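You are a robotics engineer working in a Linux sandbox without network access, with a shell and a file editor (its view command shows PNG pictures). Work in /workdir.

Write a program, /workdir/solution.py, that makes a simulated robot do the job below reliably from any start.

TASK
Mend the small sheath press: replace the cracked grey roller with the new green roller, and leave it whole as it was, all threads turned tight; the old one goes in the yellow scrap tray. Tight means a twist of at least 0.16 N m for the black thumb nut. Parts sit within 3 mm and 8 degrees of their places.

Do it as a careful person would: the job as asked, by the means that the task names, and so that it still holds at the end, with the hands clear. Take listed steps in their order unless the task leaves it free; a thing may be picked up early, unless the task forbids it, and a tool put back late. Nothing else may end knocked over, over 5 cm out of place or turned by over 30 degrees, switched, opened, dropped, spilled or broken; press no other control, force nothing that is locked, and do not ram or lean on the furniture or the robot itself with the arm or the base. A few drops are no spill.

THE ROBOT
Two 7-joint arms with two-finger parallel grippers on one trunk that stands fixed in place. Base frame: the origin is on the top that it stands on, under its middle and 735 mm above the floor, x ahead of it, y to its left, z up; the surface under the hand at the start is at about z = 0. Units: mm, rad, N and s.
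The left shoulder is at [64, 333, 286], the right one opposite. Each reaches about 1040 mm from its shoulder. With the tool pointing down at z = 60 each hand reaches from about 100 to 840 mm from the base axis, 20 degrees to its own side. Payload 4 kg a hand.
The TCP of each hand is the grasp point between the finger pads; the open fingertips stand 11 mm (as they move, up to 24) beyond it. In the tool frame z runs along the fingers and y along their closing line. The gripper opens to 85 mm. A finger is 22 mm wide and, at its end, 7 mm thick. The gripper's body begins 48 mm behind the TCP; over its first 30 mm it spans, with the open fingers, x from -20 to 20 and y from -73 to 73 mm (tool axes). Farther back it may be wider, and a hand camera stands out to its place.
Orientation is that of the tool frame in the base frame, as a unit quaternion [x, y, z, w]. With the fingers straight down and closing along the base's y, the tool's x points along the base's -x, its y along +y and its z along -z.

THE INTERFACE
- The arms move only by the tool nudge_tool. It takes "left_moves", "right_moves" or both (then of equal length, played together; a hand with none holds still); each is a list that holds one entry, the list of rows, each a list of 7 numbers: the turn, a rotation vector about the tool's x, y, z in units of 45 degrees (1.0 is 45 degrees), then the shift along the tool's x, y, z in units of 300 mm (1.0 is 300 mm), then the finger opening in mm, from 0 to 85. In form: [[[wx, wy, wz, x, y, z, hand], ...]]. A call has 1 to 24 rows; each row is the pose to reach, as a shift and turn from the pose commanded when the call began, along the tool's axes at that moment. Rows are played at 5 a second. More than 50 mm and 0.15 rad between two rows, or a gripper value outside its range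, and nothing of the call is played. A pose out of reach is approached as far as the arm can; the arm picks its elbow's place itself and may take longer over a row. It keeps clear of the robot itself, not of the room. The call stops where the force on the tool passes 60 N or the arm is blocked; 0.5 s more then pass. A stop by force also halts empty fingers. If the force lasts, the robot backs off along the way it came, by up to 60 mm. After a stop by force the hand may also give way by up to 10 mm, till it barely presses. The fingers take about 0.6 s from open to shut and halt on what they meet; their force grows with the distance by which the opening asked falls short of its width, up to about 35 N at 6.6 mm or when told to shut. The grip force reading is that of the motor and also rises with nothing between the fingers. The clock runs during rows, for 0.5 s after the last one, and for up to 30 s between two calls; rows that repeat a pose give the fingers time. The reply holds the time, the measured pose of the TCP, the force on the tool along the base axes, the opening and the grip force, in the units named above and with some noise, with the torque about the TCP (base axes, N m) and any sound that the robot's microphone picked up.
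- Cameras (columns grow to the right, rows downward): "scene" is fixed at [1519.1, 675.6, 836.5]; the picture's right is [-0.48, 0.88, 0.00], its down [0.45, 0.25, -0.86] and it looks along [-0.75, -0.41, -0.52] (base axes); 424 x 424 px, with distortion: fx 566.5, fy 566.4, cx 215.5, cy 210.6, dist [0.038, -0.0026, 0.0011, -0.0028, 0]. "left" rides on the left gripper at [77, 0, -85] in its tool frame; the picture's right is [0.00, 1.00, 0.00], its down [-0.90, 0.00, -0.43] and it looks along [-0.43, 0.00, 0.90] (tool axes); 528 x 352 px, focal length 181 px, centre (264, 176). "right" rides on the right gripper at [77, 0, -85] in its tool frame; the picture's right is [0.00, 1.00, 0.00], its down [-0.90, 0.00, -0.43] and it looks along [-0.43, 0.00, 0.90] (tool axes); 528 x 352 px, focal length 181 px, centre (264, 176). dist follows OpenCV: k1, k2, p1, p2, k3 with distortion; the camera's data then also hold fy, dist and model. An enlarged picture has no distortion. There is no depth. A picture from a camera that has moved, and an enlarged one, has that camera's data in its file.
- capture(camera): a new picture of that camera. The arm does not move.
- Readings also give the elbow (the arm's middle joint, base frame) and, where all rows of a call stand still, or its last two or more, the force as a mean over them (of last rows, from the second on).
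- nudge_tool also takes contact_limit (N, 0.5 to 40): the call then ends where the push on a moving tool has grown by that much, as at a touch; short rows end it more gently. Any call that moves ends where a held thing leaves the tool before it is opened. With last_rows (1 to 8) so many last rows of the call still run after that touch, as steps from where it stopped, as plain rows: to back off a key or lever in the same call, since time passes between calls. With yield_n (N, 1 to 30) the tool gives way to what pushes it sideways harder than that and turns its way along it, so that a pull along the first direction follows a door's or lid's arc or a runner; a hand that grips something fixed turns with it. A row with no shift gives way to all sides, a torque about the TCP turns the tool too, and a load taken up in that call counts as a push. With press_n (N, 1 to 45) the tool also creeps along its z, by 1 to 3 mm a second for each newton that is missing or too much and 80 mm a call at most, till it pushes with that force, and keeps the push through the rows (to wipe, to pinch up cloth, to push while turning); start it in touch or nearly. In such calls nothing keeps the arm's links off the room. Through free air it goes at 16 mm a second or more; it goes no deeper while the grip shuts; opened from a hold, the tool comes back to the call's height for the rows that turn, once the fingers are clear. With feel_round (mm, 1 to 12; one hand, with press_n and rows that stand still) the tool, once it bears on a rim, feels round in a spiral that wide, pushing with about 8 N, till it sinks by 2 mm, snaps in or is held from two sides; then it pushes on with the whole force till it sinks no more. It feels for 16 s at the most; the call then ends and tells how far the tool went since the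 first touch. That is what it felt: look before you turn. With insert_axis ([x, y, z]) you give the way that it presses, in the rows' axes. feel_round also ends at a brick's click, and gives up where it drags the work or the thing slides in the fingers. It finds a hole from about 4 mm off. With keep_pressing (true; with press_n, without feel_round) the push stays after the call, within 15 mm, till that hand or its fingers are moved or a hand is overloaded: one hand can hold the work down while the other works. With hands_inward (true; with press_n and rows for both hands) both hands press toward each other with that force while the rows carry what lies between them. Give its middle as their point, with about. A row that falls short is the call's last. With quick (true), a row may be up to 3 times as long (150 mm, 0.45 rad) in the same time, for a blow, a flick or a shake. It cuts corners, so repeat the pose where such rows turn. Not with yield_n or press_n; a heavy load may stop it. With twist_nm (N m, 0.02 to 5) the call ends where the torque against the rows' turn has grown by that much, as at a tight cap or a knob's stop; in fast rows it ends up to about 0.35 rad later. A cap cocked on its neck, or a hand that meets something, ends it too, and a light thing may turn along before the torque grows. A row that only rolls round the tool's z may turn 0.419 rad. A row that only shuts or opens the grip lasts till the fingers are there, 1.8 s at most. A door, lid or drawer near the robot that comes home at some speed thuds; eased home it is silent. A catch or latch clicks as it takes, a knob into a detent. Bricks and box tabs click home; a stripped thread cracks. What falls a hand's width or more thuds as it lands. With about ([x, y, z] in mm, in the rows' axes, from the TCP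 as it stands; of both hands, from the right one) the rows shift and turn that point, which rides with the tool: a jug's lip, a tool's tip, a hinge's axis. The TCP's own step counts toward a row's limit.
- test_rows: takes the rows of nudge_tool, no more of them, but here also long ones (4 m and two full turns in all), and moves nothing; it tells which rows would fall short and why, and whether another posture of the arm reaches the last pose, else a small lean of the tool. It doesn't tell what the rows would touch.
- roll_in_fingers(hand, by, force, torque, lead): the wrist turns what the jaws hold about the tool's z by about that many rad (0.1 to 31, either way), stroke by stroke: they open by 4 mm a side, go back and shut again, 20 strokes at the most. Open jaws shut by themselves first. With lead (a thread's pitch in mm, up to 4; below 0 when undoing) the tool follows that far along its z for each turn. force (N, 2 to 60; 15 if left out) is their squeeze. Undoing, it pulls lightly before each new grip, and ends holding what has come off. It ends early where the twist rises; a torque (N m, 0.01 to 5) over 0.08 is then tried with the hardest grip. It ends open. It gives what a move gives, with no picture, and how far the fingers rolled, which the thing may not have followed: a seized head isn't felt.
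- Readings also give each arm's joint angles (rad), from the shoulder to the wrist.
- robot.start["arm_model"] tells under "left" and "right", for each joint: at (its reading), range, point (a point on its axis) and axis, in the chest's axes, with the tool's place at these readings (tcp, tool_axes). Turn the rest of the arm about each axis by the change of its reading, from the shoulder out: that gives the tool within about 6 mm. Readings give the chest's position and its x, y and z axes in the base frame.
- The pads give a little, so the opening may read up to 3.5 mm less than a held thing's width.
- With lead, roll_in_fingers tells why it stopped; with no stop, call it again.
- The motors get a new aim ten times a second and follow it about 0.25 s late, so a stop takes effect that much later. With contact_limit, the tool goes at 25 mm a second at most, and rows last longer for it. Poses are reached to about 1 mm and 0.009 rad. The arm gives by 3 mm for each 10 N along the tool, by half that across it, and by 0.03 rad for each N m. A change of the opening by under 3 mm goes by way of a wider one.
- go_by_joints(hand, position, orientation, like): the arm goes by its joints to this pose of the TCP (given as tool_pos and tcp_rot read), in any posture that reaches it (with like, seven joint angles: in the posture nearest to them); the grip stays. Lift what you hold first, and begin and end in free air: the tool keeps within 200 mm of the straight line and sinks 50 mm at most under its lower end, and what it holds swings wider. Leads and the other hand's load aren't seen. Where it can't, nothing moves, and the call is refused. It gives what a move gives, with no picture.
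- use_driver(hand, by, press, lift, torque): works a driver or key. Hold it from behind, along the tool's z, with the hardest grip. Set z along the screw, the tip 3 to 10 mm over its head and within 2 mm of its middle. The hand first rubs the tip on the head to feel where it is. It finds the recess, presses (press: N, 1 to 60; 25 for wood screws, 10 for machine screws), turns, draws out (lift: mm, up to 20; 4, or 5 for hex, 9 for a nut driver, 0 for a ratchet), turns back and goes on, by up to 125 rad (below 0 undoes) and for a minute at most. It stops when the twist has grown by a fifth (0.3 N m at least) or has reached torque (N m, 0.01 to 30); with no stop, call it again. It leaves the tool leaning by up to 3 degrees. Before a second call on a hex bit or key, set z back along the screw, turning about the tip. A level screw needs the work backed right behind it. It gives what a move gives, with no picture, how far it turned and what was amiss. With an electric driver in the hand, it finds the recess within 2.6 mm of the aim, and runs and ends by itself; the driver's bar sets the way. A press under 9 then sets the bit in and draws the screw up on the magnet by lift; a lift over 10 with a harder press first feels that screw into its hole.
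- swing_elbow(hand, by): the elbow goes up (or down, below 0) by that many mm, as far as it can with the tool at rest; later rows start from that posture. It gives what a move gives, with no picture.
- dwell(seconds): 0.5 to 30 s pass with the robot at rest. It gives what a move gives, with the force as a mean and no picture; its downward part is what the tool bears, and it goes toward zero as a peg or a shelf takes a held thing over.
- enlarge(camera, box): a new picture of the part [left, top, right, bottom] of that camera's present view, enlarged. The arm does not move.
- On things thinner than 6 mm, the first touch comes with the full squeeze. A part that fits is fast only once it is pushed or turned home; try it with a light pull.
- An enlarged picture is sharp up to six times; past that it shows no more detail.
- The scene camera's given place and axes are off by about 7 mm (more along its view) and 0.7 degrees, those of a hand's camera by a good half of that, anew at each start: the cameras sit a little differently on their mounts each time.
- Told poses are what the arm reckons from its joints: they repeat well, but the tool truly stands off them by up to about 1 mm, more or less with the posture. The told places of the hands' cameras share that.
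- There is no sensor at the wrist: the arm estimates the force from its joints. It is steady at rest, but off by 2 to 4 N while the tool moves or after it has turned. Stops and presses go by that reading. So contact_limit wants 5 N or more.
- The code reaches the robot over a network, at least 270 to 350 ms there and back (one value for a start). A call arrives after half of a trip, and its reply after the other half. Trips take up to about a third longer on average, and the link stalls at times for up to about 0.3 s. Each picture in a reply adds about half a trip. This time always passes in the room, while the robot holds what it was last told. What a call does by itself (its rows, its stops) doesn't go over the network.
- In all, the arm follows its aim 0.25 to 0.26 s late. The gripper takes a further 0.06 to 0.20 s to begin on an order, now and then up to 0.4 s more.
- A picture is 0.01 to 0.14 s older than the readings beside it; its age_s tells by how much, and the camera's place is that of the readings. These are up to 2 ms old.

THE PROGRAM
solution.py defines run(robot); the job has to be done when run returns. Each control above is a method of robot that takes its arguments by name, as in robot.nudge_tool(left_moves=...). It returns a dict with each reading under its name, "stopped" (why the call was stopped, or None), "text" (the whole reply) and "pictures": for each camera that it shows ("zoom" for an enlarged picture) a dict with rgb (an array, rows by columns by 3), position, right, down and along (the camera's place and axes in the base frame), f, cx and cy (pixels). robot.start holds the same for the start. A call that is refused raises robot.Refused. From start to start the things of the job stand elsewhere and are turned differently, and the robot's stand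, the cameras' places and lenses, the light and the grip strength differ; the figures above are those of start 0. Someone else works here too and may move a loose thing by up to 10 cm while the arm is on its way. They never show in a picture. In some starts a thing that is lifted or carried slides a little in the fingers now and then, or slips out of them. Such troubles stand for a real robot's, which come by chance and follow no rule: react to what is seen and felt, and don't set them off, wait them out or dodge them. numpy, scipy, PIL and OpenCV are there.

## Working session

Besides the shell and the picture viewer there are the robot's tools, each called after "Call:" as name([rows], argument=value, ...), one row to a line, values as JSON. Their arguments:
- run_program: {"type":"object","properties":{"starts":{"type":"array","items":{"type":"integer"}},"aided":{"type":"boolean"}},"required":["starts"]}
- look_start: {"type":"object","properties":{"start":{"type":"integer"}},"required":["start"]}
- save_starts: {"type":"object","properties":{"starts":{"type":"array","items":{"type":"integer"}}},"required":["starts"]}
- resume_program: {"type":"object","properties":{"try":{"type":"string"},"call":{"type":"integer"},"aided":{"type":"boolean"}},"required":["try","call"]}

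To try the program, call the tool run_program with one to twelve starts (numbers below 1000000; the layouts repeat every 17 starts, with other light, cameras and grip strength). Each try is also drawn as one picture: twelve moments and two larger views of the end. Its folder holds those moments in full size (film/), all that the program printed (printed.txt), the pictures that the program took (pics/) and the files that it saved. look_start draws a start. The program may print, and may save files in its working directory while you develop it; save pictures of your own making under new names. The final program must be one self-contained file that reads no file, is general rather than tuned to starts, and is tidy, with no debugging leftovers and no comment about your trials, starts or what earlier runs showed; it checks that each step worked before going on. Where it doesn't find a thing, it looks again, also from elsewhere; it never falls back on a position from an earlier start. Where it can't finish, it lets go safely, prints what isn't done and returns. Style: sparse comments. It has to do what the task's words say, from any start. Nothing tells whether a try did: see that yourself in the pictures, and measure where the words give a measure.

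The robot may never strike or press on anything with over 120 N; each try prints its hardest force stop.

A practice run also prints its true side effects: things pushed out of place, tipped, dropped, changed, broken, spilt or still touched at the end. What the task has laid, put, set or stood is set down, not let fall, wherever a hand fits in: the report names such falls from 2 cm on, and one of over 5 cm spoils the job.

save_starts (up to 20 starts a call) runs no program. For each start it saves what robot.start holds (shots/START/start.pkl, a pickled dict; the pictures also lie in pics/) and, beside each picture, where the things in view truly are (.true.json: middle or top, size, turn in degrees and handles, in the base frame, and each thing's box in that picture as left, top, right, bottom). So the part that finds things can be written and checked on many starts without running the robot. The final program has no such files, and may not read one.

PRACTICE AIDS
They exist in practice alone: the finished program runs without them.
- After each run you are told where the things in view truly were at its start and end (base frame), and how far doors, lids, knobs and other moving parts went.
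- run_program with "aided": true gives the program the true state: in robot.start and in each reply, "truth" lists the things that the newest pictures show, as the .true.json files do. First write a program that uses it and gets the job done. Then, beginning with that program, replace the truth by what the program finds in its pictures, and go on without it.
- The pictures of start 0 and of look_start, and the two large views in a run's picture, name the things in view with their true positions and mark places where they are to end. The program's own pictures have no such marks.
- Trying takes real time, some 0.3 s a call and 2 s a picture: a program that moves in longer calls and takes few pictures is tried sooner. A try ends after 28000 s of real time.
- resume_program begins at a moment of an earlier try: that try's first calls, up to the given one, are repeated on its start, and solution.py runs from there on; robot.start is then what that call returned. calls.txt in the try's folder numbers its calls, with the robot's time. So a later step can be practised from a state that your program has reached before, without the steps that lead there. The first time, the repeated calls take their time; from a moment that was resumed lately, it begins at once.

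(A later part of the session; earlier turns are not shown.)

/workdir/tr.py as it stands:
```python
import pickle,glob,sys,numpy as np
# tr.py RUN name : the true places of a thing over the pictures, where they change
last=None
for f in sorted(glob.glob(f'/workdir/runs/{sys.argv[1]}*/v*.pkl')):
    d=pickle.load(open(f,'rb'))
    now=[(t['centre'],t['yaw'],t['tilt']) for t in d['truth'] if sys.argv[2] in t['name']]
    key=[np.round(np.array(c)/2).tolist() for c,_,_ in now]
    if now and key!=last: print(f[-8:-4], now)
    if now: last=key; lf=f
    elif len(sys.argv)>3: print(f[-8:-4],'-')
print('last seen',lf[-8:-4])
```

Call:
run_program(starts=[0,9,14,2,7,8], aided=true)

```text
start 0: the program ran to its end; ended at 1089 s after 402 calls; force stops 0; side effects: none; picture: runs/015_start0/film.png
truly, at the start (base frame, mm): green roller middle [831.0, 156.0, 32.0], turned 174.0 degrees; brass bearing block middle [658.0, 179.0, 138.0], turned -180.0 degrees; red rubber spring middle [658.0, 180.0, 153.0], turned -180.0 degrees; brass bearing block middle [502.0, 179.0, 138.0], turned -180.0 degrees; red rubber spring middle [502.0, 180.0, 153.0], turned 180.0 degrees; top bar middle [580.0, 179.0, 168.0], turned 180.0 degrees; black thumb nut middle [695.0, 179.0, 182.0], turned -180.0 degrees; black thumb nut middle [465.0, 179.0, 182.0], turned -180.0 degrees; cracked grey roller middle [580.0, 178.0, 108.0], turned -180.0 degrees; mangle scrap top [265.0, 169.0, 16.0], turned -180.0 degrees; sheath press leaflet middle [619.0, -134.0, 133.0], turned 163.0 degrees; yellow scrap tray middle [265.0, 168.0, 27.0], turned -180.0 degrees
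truly, at the end (base frame, mm): green roller middle [581.0, 179.0, 108.0], turned -180.0 degrees; brass bearing block middle [658.0, 177.0, 138.0], turned 180.0 degrees; red rubber spring middle [659.0, 176.0, 153.0], turned 163.0 degrees; brass bearing block middle [503.0, 178.0, 138.0], turned 180.0 degrees; red rubber spring middle [503.0, 178.0, 153.0], turned -163.0 degrees; top bar middle [580.0, 178.0, 168.0], turned 180.0 degrees; black thumb nut middle [350.0, 333.0, 20.0], turned 141.0 degrees; black thumb nut middle [302.0, 334.0, 20.0], turned 44.0 degrees; cracked grey roller middle [266.0, 169.0, 36.0], turned -90.0 degrees; mangle scrap top [265.0, 168.0, 16.0], turned 180.0 degrees; yellow scrap tray middle [265.0, 168.0, 27.0], turned 180.0 degrees; repair work board middle [565.0, 211.0, 17.0], turned -180.0 degrees; small sheath press crank middle [567.0, 180.0, 68.0], turned to 268.4 degrees (shut 0.0, open 360.0); small sheath press middle [580.0, 191.0, 98.0], turned -180.0 degrees
truly, parts that move: small sheath press crank turns from 0 (shut) to 360 (open) degrees: 17.4 at the start, 17.4 to 373.8 on the way, 268.4 at the end
892   the near nut does not go in
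949   the near nut does not go in
1006   the near nut does not go in
1064   the near nut does not go in
1088   the fingers met something at the near nut
1088 not done: fitting the near nut

start 9: the program ran to its end; ended at 729 s after 204 calls; force stops 0; side effects: none; picture: runs/015_start9/film.png
truly, at the start (base frame, mm): green roller middle [973.0, 195.0, 31.0], turned 170.0 degrees; brass bearing block middle [658.0, 179.0, 139.0], turned -180.0 degrees; red rubber spring middle [658.0, 179.0, 154.0], turned -180.0 degrees; brass bearing block middle [502.0, 179.0, 139.0], turned -180.0 degrees; red rubber spring middle [502.0, 179.0, 154.0], turned 180.0 degrees; top bar middle [580.0, 179.0, 169.0], turned -180.0 degrees; black thumb nut middle [695.0, 179.0, 182.0], turned -180.0 degrees; black thumb nut middle [465.0, 179.0, 182.0], turned -180.0 degrees; cracked grey roller middle [580.0, 178.0, 108.0], turned -180.0 degrees; mangle scrap top [265.0, 169.0, 16.0], turned -180.0 degrees; yellow scrap tray middle [265.0, 168.0, 27.0], turned -180.0 degrees
truly, at the end (base frame, mm): green roller middle [826.0, 333.0, 32.0], turned -180.0 degrees; brass bearing block middle [431.0, 328.0, 33.0], turned -180.0 degrees; red rubber spring middle [430.0, 329.0, 48.0], turned 162.0 degrees; brass bearing block middle [391.0, 328.0, 33.0], turned -179.0 degrees; red rubber spring middle [391.0, 328.0, 48.0], turned -158.0 degrees; top bar middle [590.0, 334.0, 17.0], turned 180.0 degrees; black thumb nut middle [350.0, 334.0, 20.0], turned 143.0 degrees; black thumb nut middle [305.0, 333.0, 20.0], turned 40.0 degrees; cracked grey roller middle [265.0, 168.0, 36.0], turned -90.0 degrees; mangle scrap top [265.0, 168.0, 16.0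], turned -180.0 degrees; small sheath press middle [580.0, 191.0, 98.0], turned -180.0 degrees; repair work board middle [565.0, 211.0, 17.0], turned -180.0 degrees; small sheath press crank middle [567.0, 178.0, 66.0], turned to 385.0 degrees (shut 0.0, open 360.0); iron weight middle [1045.0, 30.0, 23.0], turned 0.0 degrees; sheath press leaflet middle [640.0, -89.0, 133.0], turned 176.0 degrees
truly, parts that move: small sheath press crank turns from 0 (shut) to 360 (open) degrees: 8.7 at the start, 8.7 to 385.3 on the way, 385 at the end
668   a move was stopped (stopped in row 8 (left hand): the held thing left the tool; the commanded pose is now the measured one)
670   the green roller has slipped out
697   a move was stopped (stopped in row 7 (left hand): the arm was blocked; the commanded pose is now the measured one)
706   the green roller met something on its way down
728   the fingers met something at the green roller
728 not done: fitting the green roller

start 14: the program ran to its end; ended at 1173 s after 459 calls; force stops 0; side effects: mangle block0 is still touched; picture: runs/015_start14/film.png
truly, at the start (base frame, mm): green roller middle [945.0, 182.0, 32.0], turned -78.0 degrees; brass bearing block middle [658.0, 179.0, 139.0], turned -180.0 degrees; red rubber spring middle [658.0, 179.0, 154.0], turned 180.0 degrees; brass bearing block middle [502.0, 179.0, 139.0], turned -180.0 degrees; red rubber spring middle [502.0, 179.0, 154.0], turned 180.0 degrees; top bar middle [580.0, 179.0, 169.0], turned -180.0 degrees; black thumb nut middle [695.0, 179.0, 182.0], turned -180.0 degrees; black thumb nut middle [465.0, 179.0, 182.0], turned -180.0 degrees; cracked grey roller middle [580.0, 178.0, 108.0], turned -180.0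 degrees; mangle scrap top [265.0, 169.0, 16.0], turned -180.0 degrees; sheath press leaflet middle [607.0, -112.0, 133.0], turned 171.0 degrees; yellow scrap tray middle [265.0, 168.0, 27.0], turned -180.0 degrees
truly, at the end (base frame, mm): green roller middle [581.0, 179.0, 108.0], turned 0.0 degrees; brass bearing block middle [664.0, 178.0, 146.0], turned 180.0 degrees; red rubber spring middle [665.0, 178.0, 161.0], turned 162.0 degrees; brass bearing block middle [503.0, 179.0, 138.0], turned -180.0 degrees; red rubber spring middle [504.0, 179.0, 153.0], turned -141.0 degrees; top bar middle [591.0, 334.0, 17.0], turned -180.0 degrees; black thumb nut middle [350.0, 334.0, 20.0], turned 141.0 degrees; black thumb nut middle [305.0, 334.0, 20.0], turned 42.0 degrees; cracked grey roller middle [266.0, 168.0, 36.0], turned 90.0 degrees; mangle scrap top [265.0, 169.0, 16.0], turned 180.0 degrees; small sheath press crank middle [567.0, 178.0, 66.0], turned to 391.5 degrees (shut 0.0, open 360.0); small sheath press middle [580.0, 191.0, 98.0], turned -180.0 degrees; repair work board middle [565.0, 211.0, 17.0], turned -180.0 degrees; sheath press leaflet middle [607.0, -112.0, 133.0], turned 171.0 degrees; yellow scrap tray middle [265.0, 169.0, 27.0], turned 180.0 degrees; iron weight middle [1045.0, 30.0, 23.0], turned 0.0 degrees
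truly, parts that move: small sheath press crank turns from 0 (shut) to 360 (open) degrees: 8.7 at the start, 8.7 to 400.2 on the way, 391.5 at the end
850   the far block does not go in
952   the far block does not sit in its place
1021   the far block does not sit in its place
1096   the far block does not go in
1172   the far block does not go in
1172 not done: fitting the far block

start 2: the program ran to its end; ended at 807 s after 236 calls; force stops 0; side effects: none; picture: runs/015_start2/film.png
truly, at the start (base frame, mm): green roller middle [953.0, 132.0, 32.0], turned -179.0 degrees; brass bearing block middle [658.0, 178.0, 139.0], turned -180.0 degrees; brass bearing block middle [502.0, 178.0, 139.0], turned 180.0 degrees; red rubber spring middle [502.0, 179.0, 154.0], turned 180.0 degrees; top bar middle [580.0, 179.0, 169.0], turned 180.0 degrees; black thumb nut middle [695.0, 179.0, 182.0], turned -180.0 degrees; black thumb nut middle [465.0, 179.0, 182.0], turned -180.0 degrees; cracked grey roller middle [580.0, 178.0, 108.0], turned -180.0 degrees; mangle scrap top [265.0, 169.0, 16.0], turned -180.0 degrees; small sheath press crank middle [567.0, 178.0, 66.0], turned to 9.1 degrees (shut 0.0, open 360.0); small sheath press middle [580.0, 191.0, 98.0], turned -180.0 degrees; sheath press leaflet middle [741.0, -106.0, 133.0], turned 173.0 degrees; yellow scrap tray middle [265.0, 168.0, 27.0], turned -180.0 degrees; repair work board middle [565.0, 211.0, 17.0], turned -180.0 degrees
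truly, at the end (base frame, mm): green roller middle [953.0, 132.0, 32.0], turned -179.0 degrees; brass bearing block middle [312.0, 329.0, 33.0], turned -180.0 degrees; red rubber spring middle [311.0, 329.0, 48.0], turned 163.0 degrees; brass bearing block middle [412.0, 338.0, 33.0], turned -179.0 degrees; red rubber spring middle [412.0, 338.0, 48.0], turned -159.0 degrees; top bar middle [591.0, 333.0, 17.0], turned -180.0 degrees; black thumb nut middle [350.0, 334.0, 20.0], turned 142.0 degrees; black thumb nut middle [388.0, 270.0, 20.0], turned -122.0 degrees; cracked grey roller middle [581.0, 178.0, 108.0], turned -180.0 degrees; mangle scrap top [265.0, 169.0, 16.0], turned -180.0 degrees; small sheath press middle [580.0, 191.0, 98.0], turned -180.0 degrees; small sheath press crank middle [567.0, 178.0, 67.0], turned to 395.1 degrees (shut 0.0, open 360.0); sheath press leaflet middle [741.0, -106.0, 133.0], turned 173.0 degrees; repair work board middle [565.0, 211.0, 17.0], turned -180.0 degrees; iron weight middle [1045.0, 30.0, 23.0], turned 0.0 degrees; yellow scrap tray middle [265.0, 169.0, 27.0], turned -180.0 degrees
truly, parts that move: small sheath press crank turns from 0 (shut) to 360 (open) degrees: 9.1 at the start, 9.1 to 396.6 on the way, 395.1 at the end
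282   a move was stopped (stopped in row 16 (left hand): the held thing left the tool; the commanded pose is now the measured one)
286   the near nut has slipped out
297   the near nut cannot be gripped where it lies
639   the grey roller has slipped out
662   the fingers missed the grey roller
727   the grey roller does not stay in its place
770   the fingers missed the grey roller
806   the grey roller cannot be gripped where it lies
806 not done: scrapping the grey roller

start 7: the program ran to its end; ended at 1104 s after 395 calls; force stops 0; side effects: mangle nut1 is still touched; picture: runs/015_start7/film.png
truly, at the start (base frame, mm): green roller middle [797.0, 275.0, 32.0], turned 42.0 degrees; brass bearing block middle [658.0, 179.0, 138.0], turned 180.0 degrees; red rubber spring middle [657.0, 180.0, 153.0], turned 180.0 degrees; brass bearing block middle [502.0, 179.0, 138.0], turned -180.0 degrees; red rubber spring middle [502.0, 180.0, 153.0], turned 180.0 degrees; top bar middle [579.0, 179.0, 168.0], turned 180.0 degrees; black thumb nut middle [695.0, 179.0, 182.0], turned -180.0 degrees; black thumb nut middle [465.0, 179.0, 182.0], turned -180.0 degrees; cracked grey roller middle [580.0, 178.0, 108.0], turned 180.0 degrees; mangle scrap top [265.0, 169.0, 16.0], turned -180.0 degrees; yellow scrap tray middle [265.0, 168.0, 27.0], turned -180.0 degrees
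truly, at the end (base frame, mm): green roller middle [581.0, 178.0, 108.0], turned 0.0 degrees; brass bearing block middle [659.0, 180.0, 138.0], turned -180.0 degrees; red rubber spring middle [658.0, 181.0, 153.0], turned 162.0 degrees; brass bearing block middle [503.0, 180.0, 138.0], turned -180.0 degrees; red rubber spring middle [503.0, 181.0, 153.0], turned -162.0 degrees; top bar middle [581.0, 179.0, 168.0], turned -180.0 degrees; black thumb nut middle [350.0, 334.0, 20.0], turned 141.0 degrees; black thumb nut middle [465.0, 178.0, 190.0], turned 44.0 degrees; cracked grey roller middle [265.0, 166.0, 36.0], turned -90.0 degrees; mangle scrap top [265.0, 168.0, 16.0], turned 180.0 degrees; small sheath press crank middle [567.0, 177.0, 68.0], turned to 446.7 degrees (shut 0.0, open 360.0); small sheath press middle [580.0, 191.0, 98.0], turned -180.0 degrees; repair work board middle [565.0, 211.0, 17.0], turned -180.0 degrees; yellow scrap tray middle [265.0, 168.0, 27.0], turned 180.0 degrees; sheath press leaflet middle [611.0, -114.0, 133.0], turned 177.0 degrees
truly, parts that move: small sheath press crank turns from 0 (shut) to 360 (open) degrees: 20.3 at the start, 20.3 to 446.7 on the way, 446.7 at the end
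865   the near nut does not go in
923   the near nut does not go in
982   the near nut does not go in
1042   the near nut does not go in
1103   the near nut does not go in
1103 not done: fitting the near nut

start 8: the program ran to its end; ended at 308 s after 58 calls; force stops 0; side effects: none; picture: runs/015_start8/film.png
truly, at the start (base frame, mm): green roller middle [900.0, 227.0, 32.0], turned -143.0 degrees; brass bearing block middle [658.0, 178.0, 138.0], turned 180.0 degrees; red rubber spring middle [658.0, 177.0, 153.0], turned 180.0 degrees; brass bearing block middle [502.0, 178.0, 138.0], turned -180.0 degrees; red rubber spring middle [502.0, 178.0, 153.0], turned 180.0 degrees; top bar middle [580.0, 178.0, 168.0], turned 180.0 degrees; black thumb nut middle [695.0, 179.0, 182.0], turned -180.0 degrees; black thumb nut middle [465.0, 179.0, 182.0], turned -180.0 degrees; cracked grey roller middle [580.0, 179.0, 108.0], turned 180.0 degrees; mangle scrap top [265.0, 169.0, 16.0], turned -180.0 degrees; sheath press leaflet middle [701.0, -100.0, 133.0], turned 176.0 degrees; small sheath press crank middle [567.0, 178.0, 66.0], turned to 0.7 degrees (shut 0.0, open 360.0); small sheath press middle [580.0, 191.0, 98.0], turned -180.0 degrees; yellow scrap tray middle [265.0, 168.0, 27.0], turned -180.0 degrees
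truly, at the end (base frame, mm): green roller middle [900.0, 227.0, 32.0], turned -143.0 degrees; brass bearing block middle [658.0, 178.0, 138.0], turned -180.0 degrees; red rubber spring middle [657.0, 177.0, 153.0], turned -176.0 degrees; brass bearing block middle [502.0, 178.0, 138.0], turned -180.0 degrees; red rubber spring middle [503.0, 177.0, 153.0], turned 174.0 degrees; top bar middle [580.0, 178.0, 168.0], turned 180.0 degrees; black thumb nut middle [695.0, 179.0, 182.0], turned -180.0 degrees; black thumb nut middle [305.0, 332.0, 20.0], turned 41.0 degrees; cracked grey roller middle [580.0, 179.0, 108.0], turned 180.0 degrees; mangle scrap top [265.0, 169.0, 16.0], turned -180.0 degrees; small sheath press crank middle [567.0, 179.0, 70.0], turned to -177.0 degrees (shut 0.0, open 360.0); small sheath press middle [580.0, 191.0, 98.0], turned -180.0 degrees; repair work board middle [565.0, 211.0, 17.0], turned -180.0 degrees; sheath press leaflet middle [701.0, -100.0, 133.0], turned 176.0 degrees
truly, parts that move: small sheath press crank turns from 0 (shut) to 360 (open) degrees: 0.7 at the start, -177 to 0.7 on the way, -177 at the end
303   a move was stopped (out of reach)
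304   a move was stopped (out of reach)
305   a move was stopped (out of reach)
306   a move was stopped (out of reach)
307   a move was stopped (out of reach)
307 not done: undoing the far nut
```

```bash
cd /workdir; sed -i "s/| cut -c1-/| sed 's\/ stopped: .*\/\/' | cut -c1-/" lg; ./lg 015_start8 296 304; grep -E "^ *30[0-3]" runs/015_start8/log.txt | grep -o "q \[[^]]*\]" | head -3; echo; ./lg 015_start0 670 895 | grep -v "^ *8[5-8][0-9]" | cut -c1-170
```

```text
 297.0 51 nudge 6 {'cl': 15} [305.4 333. 62.8 -0.2 0. 0.2] F [0.4, 1.6, -0.1] w 41.2 
 298.3 52 nudge 1 [305.3 332.9 97.8 -0.1 -0.1 0.2] F [0.8, 4.4, 0.6] w 41.2 
 298.3 track 53 near nut 0.9 [305.8 332.3 20.6 -0.2 -0.1 0.1] true [305.0, 332.0, 20.0] 41.0 tilt 0 err [0.8 0.3 0.6]
 298.3 ## undoing the far nut
 298.3 plan [0. 0. 0.] [0. 0. 18.5 0. 0. -0.] 46 0.0
 303.4 54 nudge 11 [686.4 181.8 257.5 -0.1 0. 0.1] F [-0.4, 2.9, 2.2] w 46.0 left hand out of reach, approached as far as the arm can: row 11 (row 11: joint 1 at its end (1 is at the shoulder); short by 10.0 mm and 0.0 rad)
 303.4 ## a move was stopped (out of reach)
 303.4 plan [0. 0. 0.] [0. 0. 18.5 0. 0. -0.] 46 0.0
q [ 3.1  1.7  1.9 -0.6]

 672.3 163 nudge 8 {'cl': 12} [874.7 150.9 80.4 -2. -19.3 -12.7] F [1.0, 1.5, -2.8] w 40.0 
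 672.3 hold 165 green roller 0.88 [-0.5 0. -13.5 -0.1 19.3 -0.] true [878.0, 148.0, 68.0] 173.0 tilt 4 err [0.6 -0.6 -0.6]
 678.2 166 nudge 18 [577.1 176.8 169.2 -0.1 -19.3 -0.3] F [1.2, 1.0, -3.2] w 40.0 
 678.2 hold 168 green roller 0.88 [-0.4 0. -13. -0.1 19.5 -0.] true [581.0, 178.0, 157.0] 180.0 tilt 8 err [-0. -1.1 -0.3]
 678.2 seat 169 [0.2 0.5 0.] tool [576.4 177.8 119.8 -0.1 -19.5 0.]
 681.3 170 nudge 3 [577.4 178.1 157.5 0. -19.3 -0.2] F [0.7, -0.6, -2.8] w 40.0 
 683.5 171 nudge 14 {'cl': 8} [577.6 177.7 149.3 0.3 -20.1 -0.2] F [-0.5, -0.4, -2.8] w 40.0 CONTACT
 685.0 172 nudge 11 {'cl': 8} [576.9 177.7 148.5 0.3 -20.3 -0.2] F [-0.8, 0.1, -3.5] w 40.0 CONTACT
 687.9 173 nudge 10 {'cl': 14} [577.1 177.7 148.5 0.3 -20.2 -0.2] F [-1.2, 0.0, 3.8] w 40.0 
 690.7 174 nudge 10 {'cl': 14} [577.2 177.8 148.6 0.1 -20.2 -0.1] F [-3.7, 0.3, 3.0] w 40.0 
 693.5 175 nudge 10 {'cl': 14} [577.2 177.9 148.4 0. -20.3 -0.1] F [-2.0, -0.3, 4.0] w 40.0 
 696.4 176 nudge 10 {'cl': 14} [577.2 177.7 148.4 0.2 -20.2 -0.] F [-1.7, 0.5, 3.8] w 40.0 
 699.2 177 nudge 10 {'cl': 14} [577.2 177.7 148.4 0.1 -20.2 -0.] F [-4.3, 0.4, 4.1] w 40.0 
 702.0 178 nudge 10 {'cl': 14} [577.3 177.8 148.7 0.1 -19.9 -0.] F [-4.9, -0.1, 2.6] w 40.0 
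 704.8 179 nudge 10 {'cl': 14} [576.8 178.2 145.3 0.1 -19.1 0.1] F [-6.5, -0.6, -1.5] w 40.0 
 706.8 180 nudge 11 {'cl': 8} [576.6 178.3 136.5 0.2 -19.5 -0.] F [-4.0, 0.4, -3.6] w 40.0 CONTACT
 708.2 181 nudge 7 {'cl': 8} [576.7 178.1 134.1 0.1 -19.3 -0.] F [-2.5, 0.9, -3.4] w 40.0 CONTACT
 710.0 182 nudge 6 {'cl': 8} [576.8 178.2 129. 0.1 -19.5 -0.] F [-1.3, -2.2, -3.4] w 40.0 CONTACT
 712.8 183 nudge 10 {'cl': 14} [576.8 178.2 128.5 0.3 -19.7 -0.2] F [-5.8, 1.5, -0.7] w 40.0 
 715.6 184 nudge 10 {'cl': 14} [576.8 178. 127.1 0.1 -19.5 -0.1] F [-2.6, -1.0, -2.3] w 40.0 
 717.5 185 nudge 4 {'cl': 8} [576.8 178.4 121.1 0.1 -19.7 -0.1] F [-0.5, -0.6, -3.5] w 40.0 CONTACT
 718.8 186 nudge 2 {'cl': 8} [576.8 178.4 120.9 0.1 -19.8 -0.] F [-2.7, 1.8, 1.7] w 40.0 
 721.7 187 nudge 1 [576. 177.8 120. 0.3 -19.5 -0.2] F [-1.1, 2.2, 1.8] w 52.0 
 723.5 188 nudge 5 {'cl': 15} [568.9 178.2 141.6 0.3 -19.5 -0.2] F [1.7, -2.5, -0.7] w 52.0 
 724.7 189 nudge 1 [565.5 178.5 176. 0.3 -19.5 -0.2] F [1.7, -1.3, -0.8] w 52.0 
 724.7 track 190 green roller 0.77 [579.6 178.3 109.4 0.3 -2.9 -0.] true [581.0, 179.0, 108.0] -180.0 tilt 8 err [-1.4 -0.7 1.4]
 724.7 plan [0. 0. 0.] [0. 0. 14. 0. 0. -0.] 56 0.0
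 727.1 191 nudge 3 [580. 178.1 183.6 0. 0.1 0.1] F [-0.3, -2.4, -1.8] w 56.0 
 727.1 track 192 green roller 0.85 [580.8 178.3 108.8 0. 0.1 -0.] true [581.0, 179.0, 108.0] -180.0 tilt 8 err [-0.2 -0.7 0.8]
 729.1 193 nudge 1 [581.3 178.5 157.4 0. 0.1 0.1] F [-0.2, -2.0, -1.9] w 56.0 
 731.8 194 nudge 9 {'cl': 10} [580.7 178.6 121.8 0. 0.1 0.1] F [-1.1, -1.0, 0.6] w 56.0 
 733.7 195 nudge 1 [580.3 178.4 122.7 0. 0. 0.1] F [0.2, -1.2, 0.6] w 39.6 
 736.4 196 nudge 9 {'cl': 12} [580.7 178.4 167.1 0. 0. 0.1] F [0.9, 0.8, -4.5] w 39.6 
 736.4 hold 198 green roller 0.84 [0.1 -0.1 -14.4 -0. -0. 0.] true [581.0, 179.0, 152.0] 180.0 tilt 8 err [-0.4 -0.6 0.7]
 739.1 199 nudge 3 [580.2 177.3 169.4 0. 0. 0.1] F [0.3, 0.2, -4.2] w 39.6 
 739.1 hold 201 green roller 0.85 [0.2 -0. -14.3 0. -0.2 0.] true [580.0, 178.0, 155.0] 180.0 tilt 8 err [0.1 -0.7 -0.1]
 739.1 seat 202 [0.1 0.6 0.] tool [580.1 177.9 121.7 -0.1 0.2 -0.]
 742.4 203 nudge 3 [580. 177.7 158. 0. 0.1 0.1] F [-1.3, 1.2, -3.8] w 39.6 
 746.0 204 nudge 14 {'cl': 8} [580.3 177.9 122.6 -0. -0.1 0.1] F [0.2, 0.8, 2.8] w 39.6 
 747.7 205 nudge 1 [580. 178. 122.7 0.1 -0.3 0.1] F [2.9, -0.7, -0.8] w 52.0 
 749.7 206 nudge 6 {'cl': 15} [580.3 177.8 144.1 0.1 0.1 -0.2] F [-0.1, 0.7, 0.5] w 52.0 
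 750.7 207 nudge 1 [579.2 178.1 179.8 0.1 0.1 -0.2] F [-0.7, -0.3, -0.7] w 52.0 
 750.7 track 208 green roller 0.77 [579.9 177.6 106.9 -0.1 1. 0.1] true [580.0, 179.0, 108.0] -180.0 tilt 9 err [-0.1 -1.4 -1.1]
 750.7 ## fitting the near block
 750.7 plan [0. 0. 0.] [0. 0. 38.2 0. 0. -0.] 48 0.0
 753.9 209 nudge 7 [390.1 327.4 108.7 0.1 0.2 -0.1] F [-0.6, -0.5, 0.7] w 48.1 
 753.9 track 210 near block 0.94 [390.7 326.8 10.9 0. 0.7 -0.3] true [391.0, 328.0, 33.0] 180.0 tilt 0 err [-0.1 -1.1 -1.]
 755.7 211 nudge 1 [391.1 327.1 83.4 0.1 0.3 -0.1] F [-0.5, 0.5, 1.6] w 48.1 
 758.3 212 nudge 9 {'cl': 10} [390.9 327.3 48.3 -0. 0.2 -0.1] F [0.4, -0.6, 0.2] w 48.1 
 760.2 213 nudge 1 [391. 327.3 48.3 0.1 0.2 -0.1] F [0.2, -1.0, 0.2] w 32.0 
 762.5 214 nudge 7 {'cl': 12} [390.8 326.5 83.6 0.1 0.2 -0.1] F [1.1, 0.5, -1.4] w 32.0 
 762.5 hold 215 near block 0.92 [-0.1 -0. -37.3 0.1 -0.4 0.1] true [391.0, 327.0, 68.0] 180.0 tilt 0 err [-0.2 -0.2 -0.4]
 767.3 216 nudge 16 [503.1 177.3 182. -0.3 0.5 -0.3] F [0.7, 0.9, -1.3] w 32.0 
 767.3 hold 217 near block 0.93 [-0.6 -0. -38.3 0.2 -1. 0.1] true [503.0, 178.0, 166.0] 179.0 tilt 0 err [-1.5 -1.2 -1.3]
 767.3 seat 218 [-0.3 0. 0.] tool [503. 177.5 154.7 -0.3 1. -0.1]
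 769.7 219 nudge 2 [503. 177.9 172.7 -0.3 1.3 -0.1] F [1.3, -0.1, -2.9] w 32.0 
 771.9 220 nudge 7 {'cl': 8} [503.1 177.7 161.2 -0.3 1. -0.1] F [-1.0, 0.5, 1.2] w 32.0 CONTACT
 773.4 221 nudge 3 {'cl': 8} [502.6 177.4 160.2 -0.3 1. -0.1] F [-0.5, 0.3, -1.4] w 32.0 CONTACT
 775.1 222 nudge 3 {'cl': 8} [502.6 177.3 157.3 -0.3 1. -0.1] F [-1.6, -1.1, -0.1] w 32.0 CONTACT
 778.0 223 nudge 10 {'cl': 14} [502.7 177.4 157.1 -0.3 1. -0.2] F [-2.8, -2.0, 4.6] w 32.0 
 780.9 224 nudge 10 {'cl': 14} [502.8 177.6 157. -0.3 1.1 -0.1] F [-4.1, 2.7, 6.5] w 32.0 
 783.7 225 nudge 10 {'cl': 14} [502.6 178.2 156.8 -0.3 1.1 -0.1] F [-4.3, 0.3, 6.1] w 32.0 
 786.5 226 nudge 10 {'cl': 14} [502.9 178.4 154.5 -0.3 1.5 -0.] F [-3.9, -1.6, 0.2] w 32.0 
 787.8 227 nudge 2 {'cl': 8} [502.6 178.3 153.7 -0.5 1. -0.1] F [-1.4, 0.2, 1.9] w 32.0 
 789.0 228 nudge 1 [502.7 178.6 152. -0.3 1.1 -0.1] F [-0.2, 0.8, 0.9] w 44.5 
 791.0 229 nudge 6 {'cl': 15} [503.6 178.8 177.9 -0.5 1. -0.1] F [-0.7, -0.7, -0.5] w 44.5 
 792.0 230 nudge 1 [503.7 178.6 212.4 -0.5 1. -0.2] F [1.2, 1.0, 0.4] w 44.5 
 792.0 track 231 near block 0.9 [501.7 178. 115.7 -0. 0.9 -0.4] true [503.0, 179.0, 139.0] 180.0 tilt 0 err [-1. -0.8 -2.1]
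 792.0 ## fitting the far block
 792.0 plan [0. 0. 0.] [0. 0. 38.2 0. 0. -0.] 48 0.0
 795.2 232 nudge 8 [431.1 327.1 108.5 -0.2 0.2 -0.1] F [-0.1, 0.2, 0.7] w 48.4 
 795.2 track 233 far block 0.93 [431. 326.7 11. -0.2 -0.5 -0.3] true [431.0, 328.0, 33.0] 180.0 tilt 0 err [-0.2 -1.2 -0.8]
 797.0 234 nudge 1 [430.1 327. 83. -0.3 0.2 -0.] F [0.9, -1.4, -0.7] w 48.4 
 799.6 235 nudge 9 {'cl': 10} [430.5 327.3 48.4 -0.3 0.2 -0.] F [-1.6, 1.0, 1.9] w 48.4 
 801.4 236 nudge 1 [430.7 327.2 48.8 -0.3 0.1 -0.1] F [-1.5, 1.1, 2.1] w 32.0 
 803.8 237 nudge 8 {'cl': 12} [430.8 326.7 83.7 -0.2 0.1 -0.] F [-0.3, -0.9, -2.9] w 32.0 
 803.8 hold 238 far block 0.92 [0. 0. -37.6 0.2 -0.3 0.] true [431.0, 327.0, 68.0] 180.0 tilt 0 err [-0.7 -0.3 -0.8]
 808.0 239 nudge 13 [657.8 177.1 181.6 -0.3 0.3 -0.] F [0.2, 0.2, -1.7] w 32.0 
 808.0 hold 240 far block 0.92 [-0.1 -0. -37.9 0.3 -0.6 -0.] true [659.0, 178.0, 167.0] 180.0 tilt 0 err [-1.1 -1. -1.5]
 808.0 seat 241 [0.2 0.7 0.1] tool [658.9 177.8 154.4 -0.4 0.6 0.]
 810.5 242 nudge 2 [658.5 177.9 172.1 -0.3 0.9 0.1] F [1.0, 0.0, -1.6] w 32.0 
 812.8 243 nudge 7 {'cl': 8} [658.9 178.2 161.6 -0.3 0.9 0.2] F [-0.6, -0.2, 1.3] w 32.0 CONTACT
 814.4 244 nudge 4 {'cl': 8} [658.8 178.2 160.6 -0.3 0.8 0.1] F [-0.7, -0.1, -0.2] w 32.0 CONTACT
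 815.9 245 nudge 3 {'cl': 8} [658.6 178. 154.4 -0.3 0.8 0.1] F [-1.2, 0.8, -1.5] w 32.0 
 817.1 246 nudge 1 [659.1 178.1 153.3 -0.3 0.8 0.1] F [-1.3, 1.0, -1.4] w 44.5 
 819.1 247 nudge 6 {'cl': 15} [659.9 178. 178.3 -0.3 0.7 0.1] F [-0.3, -1.2, -2.2] w 44.5 
 820.1 248 nudge 1 [659.4 178. 212.8 -0.3 0.7 0.1] F [1.9, -0.4, -1.2] w 44.5 
 820.1 track 249 far block 0.91 [657.9 177.9 115.9 -0.1 -0.8 0.5] true [658.0, 179.0, 138.0] 180.0 tilt 1 err [-0.4 -1.3 -0.9]
 820.1 ## fitting the top bar
 820.1 plan [0. 0. 0.] [22. 0. 20.8 0. 0. -0.] 42 0.0
 822.9 250 nudge 6 [612. 332.1 98.2 -0.3 0.1 -0.1] F [-0.2, -1.0, -0.1] w 41.6 
 822.9 track 251 top bar 0.91 [589.9 331.8 16.6 -0.3 0.7 0.2] true [589.0, 332.0, 17.0] 180.0 tilt 0 err [0.9 -0.2 -0.4]
 824.6 252 nudge 1 [612.3 332.3 73.5 -0.3 0.1 -0.1] F [0.4, -0.3, -1.1] w 41.6 
 827.2 253 nudge 9 {'cl': 10} [611.8 332.2 38. -0.3 0.1 -0.1] F [-0.3, -0.3, 1.6] w 41.6 
 828.6 254 nudge 1 [611.9 332.2 38.2 -0.3 -0. -0.1] F [-0.3, -1.0, 1.6] w 25.9 
 831.1 255 nudge 8 {'cl': 12} [612.3 331.8 73.4 -0.3 -0. -0.1] F [1.4, 1.6, -2.1] w 25.9 
 831.1 hold 257 top bar 0.86 [-22.4 0.1 -21.8 0.1 0.2 -0.] true [589.0, 332.0, 52.0] 180.0 tilt 0 err [0.8 -0.1 -0.7]
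 835.1 258 nudge 10 [603.2 177.7 227.1 -0.3 -0.2 0.1] F [1.4, 1.2, -1.6] w 25.9 
 835.1 hold 260 top bar 0.91 [-22.1 0.1 -20.7 0.2 0.5 -0.] true [581.0, 178.0, 206.0] 180.0 tilt 0 err [-0.1 -0.5 -0.2]
 835.1 seat 261 [0.1 0.4 0.] tool [602.2 177.3 188.9 -0.3 -0.5 0.]
 838.3 262 nudge 3 [602.3 177.6 215.2 -0.3 -0.3 0.2] F [3.1, -0.2, -1.7] w 25.9 
 841.6 263 nudge 10 {'cl': 8} [602. 177.7 190.3 -0.3 -0.7 0.3] F [-0.9, 1.2, -1.1] w 25.9 CONTACT
 843.1 264 nudge 2 {'cl': 8} [602.9 177.6 190. -0.3 -0.5 0.3] F [-0.8, 0.3, 3.0] w 25.9 CONTACT
 844.4 265 nudge 1 [601.9 177.4 190.2 -0.2 -0.6 0.2] F [-1.1, 0.4, 0.2] w 38.3 
 846.4 266 nudge 6 {'cl': 15} [602.2 177.4 215.6 -0.2 -0.7 0.2] F [0.0, -0.9, 0.7] w 38.3 
 848.3 267 nudge 1 [601.9 177.4 249.3 -0.2 -0.3 -0.1] F [-0.6, 0.0, 0.7] w 38.3 
 848.3 track 268 top bar 0.92 [580.7 177. 169.2 -0.1 0. 0.3] true [580.0, 178.0, 169.0] -180.0 tilt 6 err [0.7 -1. 0.2]
 848.3 ## fitting the near nut
 848.3 plan [0. 0. 0.] [0. 0. 18.5 0. 0. -0.] 46 0.0
 892.0 289 nudge 10 {'cl': 14} [466.8 177.7 206.9 -0.2 0.6 1.1] F [-3.5, -1.0, 4.7] w 29.2 
 892.0 ## the near nut does not go in
 893.6 290 nudge 4 {'cl': 12} [469.3 177.2 221.5 -0.2 0.3 1.] F [-0.5, 0.2, -0.2] w 29.2 
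 893.6 spot [-275. 155. 8.] 0.0
```

```bash
cd /workdir && ls -ld --time-style=full-iso runs/015_start*/log.txt | awk '{print $7,$9}'; ./lg 015_start0 848 893 | cut -c1-170; echo; ./lg 015_start7 825 866 | cut -c1-170; python3 tr.py 015_start7 nut | tail -12
```

```text
02:41:56.837586313 runs/015_start0/log.txt
02:43:56.649580932 runs/015_start14/log.txt
02:36:26.377601153 runs/015_start2/log.txt
02:41:53.110769185 runs/015_start7/log.txt
02:26:56.722683398 runs/015_start8/log.txt
02:34:54.278587794 runs/015_start9/log.txt
 848.3 267 nudge 1 [601.9 177.4 249.3 -0.2 -0.3 -0.1] F [-0.6, 0.0, 0.7] w 38.3 
 848.3 track 268 top bar 0.92 [580.7 177. 169.2 -0.1 0. 0.3] true [580.0, 178.0, 169.0] -180.0 tilt 6 err [0.7 -1. 0.2]
 848.3 ## fitting the near nut
 848.3 plan [0. 0. 0.] [0. 0. 18.5 0. 0. -0.] 46 0.0
 852.4 269 nudge 9 [306.4 333. 99.1 -0.3 -0. -0.1] F [-0.2, -0.2, 1.1] w 46.4 
 852.4 track 270 near nut 0.83 [305.9 331.9 20.4 -0.3 -0.1 0.3] true [305.0, 333.0, 20.0] 41.0 tilt 0 err [0.9 -1.1 0.4]
 854.1 271 nudge 1 [307. 331.4 74.2 -0.3 0.1 -0.1] F [0.9, 0.1, 1.3] w 46.4 
 856.7 272 nudge 9 {'cl': 10} [306.5 331.3 38.9 -0.3 -0. -0.1] F [-1.5, -0.4, -0.3] w 46.4 
 857.9 273 nudge 1 [306.5 331.4 38.9 -0.3 -0. -0.1] F [-1.2, -0.5, -0.2] w 29.5 
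 860.4 274 nudge 8 {'cl': 12} [306.8 331.9 74. -0.3 -0. -0.1] F [1.5, -1.1, 1.4] w 29.5 
 860.4 hold 275 near nut 0.84 [-0.7 0. -17.4 0. -0.2 -0.7] true [305.0, 332.0, 56.0] 42.0 tilt 4 err [0.9 -0.7 0.6]
 865.0 276 nudge 12 [465.7 177.8 225. -0.2 0.3 0.7] F [0.4, -0.3, 0.1] w 29.5 
 865.0 hold 277 near nut 0.84 [-0.4 0. -17.1 0. -0.3 -1.2] true [465.0, 179.0, 207.0] 42.0 tilt 3 err [0.2 -0.9 0.9]
 865.0 seat 278 [-0.1 -0.1 -0.1] tool [465.5 176.9 199. -0.1 0.3 1.2]
 867.7 279 nudge 3 [466.5 177.8 215.1 -0.1 0.5 1.1] F [1.3, -1.2, 0.7] w 29.5 
 869.4 280 nudge 4 {'cl': 8} [466.5 177. 206.9 -0.1 0.5 1.1] F [0.6, 1.9, 4.5] w 29.2 
 870.8 281 nudge 3 [465.8 177.5 211.6 -0.2 0.5 1.1] F [-1.5, 0.8, -1.3] w 29.2 
 872.2 282 nudge 3 {'cl': 8} [466.2 177.5 207.1 -0.1 0.5 1.1] F [-0.3, 0.8, 3.9] w 29.2 
 875.0 283 nudge 10 {'cl': 14} [466.1 177.4 207.1 -0.1 0.5 1.1] F [0.2, -0.1, 2.3] w 29.2 
 877.9 284 nudge 10 {'cl': 14} [466.3 177.6 207.1 -0.1 0.5 1.1] F [-0.7, -1.5, 2.9] w 29.2 
 880.7 285 nudge 10 {'cl': 14} [466.4 177.7 207. -0.1 0.5 1.1] F [0.7, -1.0, 3.2] w 29.2 
 883.5 286 nudge 10 {'cl': 14} [466.8 177.7 206.9 -0.1 0.5 1.1] F [-1.4, 1.2, 3.4] w 29.2 
 886.3 287 nudge 10 {'cl': 14} [466.8 177.7 206.9 -0.1 0.5 1.1] F [-2.6, 0.7, 3.9] w 29.2 
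 889.1 288 nudge 10 {'cl': 14} [466.8 177.7 206.9 -0.2 0.6 1.1] F [-1.7, -1.5, 3.6] w 29.2 
 892.0 289 nudge 10 {'cl': 14} [466.8 177.7 206.9 -0.2 0.6 1.1] F [-3.5, -1.0, 4.7] w 29.2 
 892.0 ## the near nut does not go in

 825.4 243 nudge 1 [303.6 333.6 74. 0. 0. 0.1] F [0.5, -0.2, -0.7] w 46.3 
 828.0 244 nudge 9 {'cl': 10} [303.8 333.3 39.3 -0.1 0. 0.1] F [0.3, -0.4, -1.7] w 46.3 
 829.5 245 nudge 1 [303.6 333.2 39.1 -0.1 0. 0.1] F [-0.7, -0.4, -0.6] w 29.1 
 831.9 246 nudge 8 {'cl': 12} [303.8 333.4 74.1 -0.1 -0.1 0.1] F [-0.8, 2.2, -1.0] w 29.1 
 831.9 hold 247 near nut 0.86 [-0. 0. -18.5 -0. 0.3 0.] true [304.0, 333.0, 55.0] 42.0 tilt 0 err [-0.3 0.2 0.4]
 836.0 248 nudge 12 [464.4 178.4 226.4 -0.1 -0.1 0.] F [-0.1, -0.4, -0.5] w 29.1 
 836.0 hold 249 near nut 0.89 [0. 0. -18.4 -0. 0.2 0.1] true [465.0, 178.0, 208.0] 42.0 tilt 0 err [-0.4 0.2 0.1]
 836.0 seat 250 [0.1 -0. -0.1] tool [464.1 178.5 200.5 -0.1 -0.2 -0.1]
 838.7 251 nudge 3 [464.2 178.5 215.8 -0.1 -0.2 -0.1] F [-0.4, 0.4, -0.2] w 29.1 
 840.4 252 nudge 4 {'cl': 8} [464.8 178.6 208.6 -0.1 -0.2 0.] F [-2.5, 0.8, 6.7] w 29.1 
 841.9 253 nudge 3 [464.8 178.7 213.2 -0.1 -0.2 -0.1] F [0.6, 0.8, -2.2] w 29.1 
 843.7 254 nudge 3 {'cl': 8} [465.1 178.7 208.7 -0.1 -0.2 -0.1] F [-0.7, -0.8, 2.0] w 29.1 CONTACT
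 845.0 255 nudge 2 {'cl': 8} [465.2 178.7 208.7 -0.1 -0.3 -0.1] F [-0.3, -0.4, 5.3] w 29.1 
 847.8 256 nudge 10 {'cl': 14} [465.2 178.4 208.7 -0.1 -0.2 -0.1] F [-1.3, 0.7, 3.5] w 29.1 
 850.7 257 nudge 10 {'cl': 14} [465.2 178.8 208.7 -0.1 -0.2 -0.1] F [-1.3, 0.1, 3.9] w 29.1 
 853.5 258 nudge 10 {'cl': 14} [465.3 178.7 208.7 -0.1 -0.1 0.] F [-2.5, -0.8, 5.4] w 29.1 
 856.4 259 nudge 10 {'cl': 14} [465.3 178.7 208.7 -0.1 -0.1 0.] F [-2.6, 0.5, 5.4] w 29.1 
 859.2 260 nudge 10 {'cl': 14} [465.3 178.7 208.7 -0.1 -0.1 0.] F [-4.3, 1.8, 2.5] w 29.1 
 862.1 261 nudge 10 {'cl': 14} [465.3 178.7 208.7 -0.2 -0. -0.1] F [-4.1, -2.2, 4.3] w 29.1 
 865.0 262 nudge 10 {'cl': 14} [465.4 178.6 208.7 -0.2 0.1 -0.] F [-6.7, 0.8, 5.6] w 29.1 
 865.0 ## the near nut does not go in
0316 [([350.0, 334.0, 20.0], 141.0, 0), ([465.0, 179.0, 208.0], 44.0, 0)]
0331 [([350.0, 334.0, 20.0], 141.0, 0), ([304.0, 334.0, 78.0], 44.0, 1)]
0333 [([350.0, 334.0, 20.0], 141.0, 0), ([305.0, 333.0, 38.0], 44.0, 1)]
0339 [([350.0, 334.0, 20.0], 141.0, 0), ([305.0, 334.0, 20.0], 44.0, 0)]
0346 [([350.0, 334.0, 20.0], 141.0, 0), ([304.0, 334.0, 56.0], 44.0, 3)]
0348 [([350.0, 334.0, 20.0], 141.0, 0), ([464.0, 178.0, 207.0], 44.0, 2)]
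0364 [([350.0, 334.0, 20.0], 141.0, 0), ([304.0, 333.0, 80.0], 44.0, 0)]
0366 [([350.0, 334.0, 20.0], 141.0, 0), ([304.0, 334.0, 39.0], 44.0, 0)]
0372 [([350.0, 334.0, 20.0], 141.0, 0), ([305.0, 334.0, 20.0], 44.0, 0)]
0379 [([350.0, 334.0, 20.0], 141.0, 0), ([305.0, 333.0, 55.0], 44.0, 3)]
0381 [([350.0, 334.0, 20.0], 141.0, 0), ([464.0, 180.0, 207.0], 44.0, 2)]
last seen 0382
```

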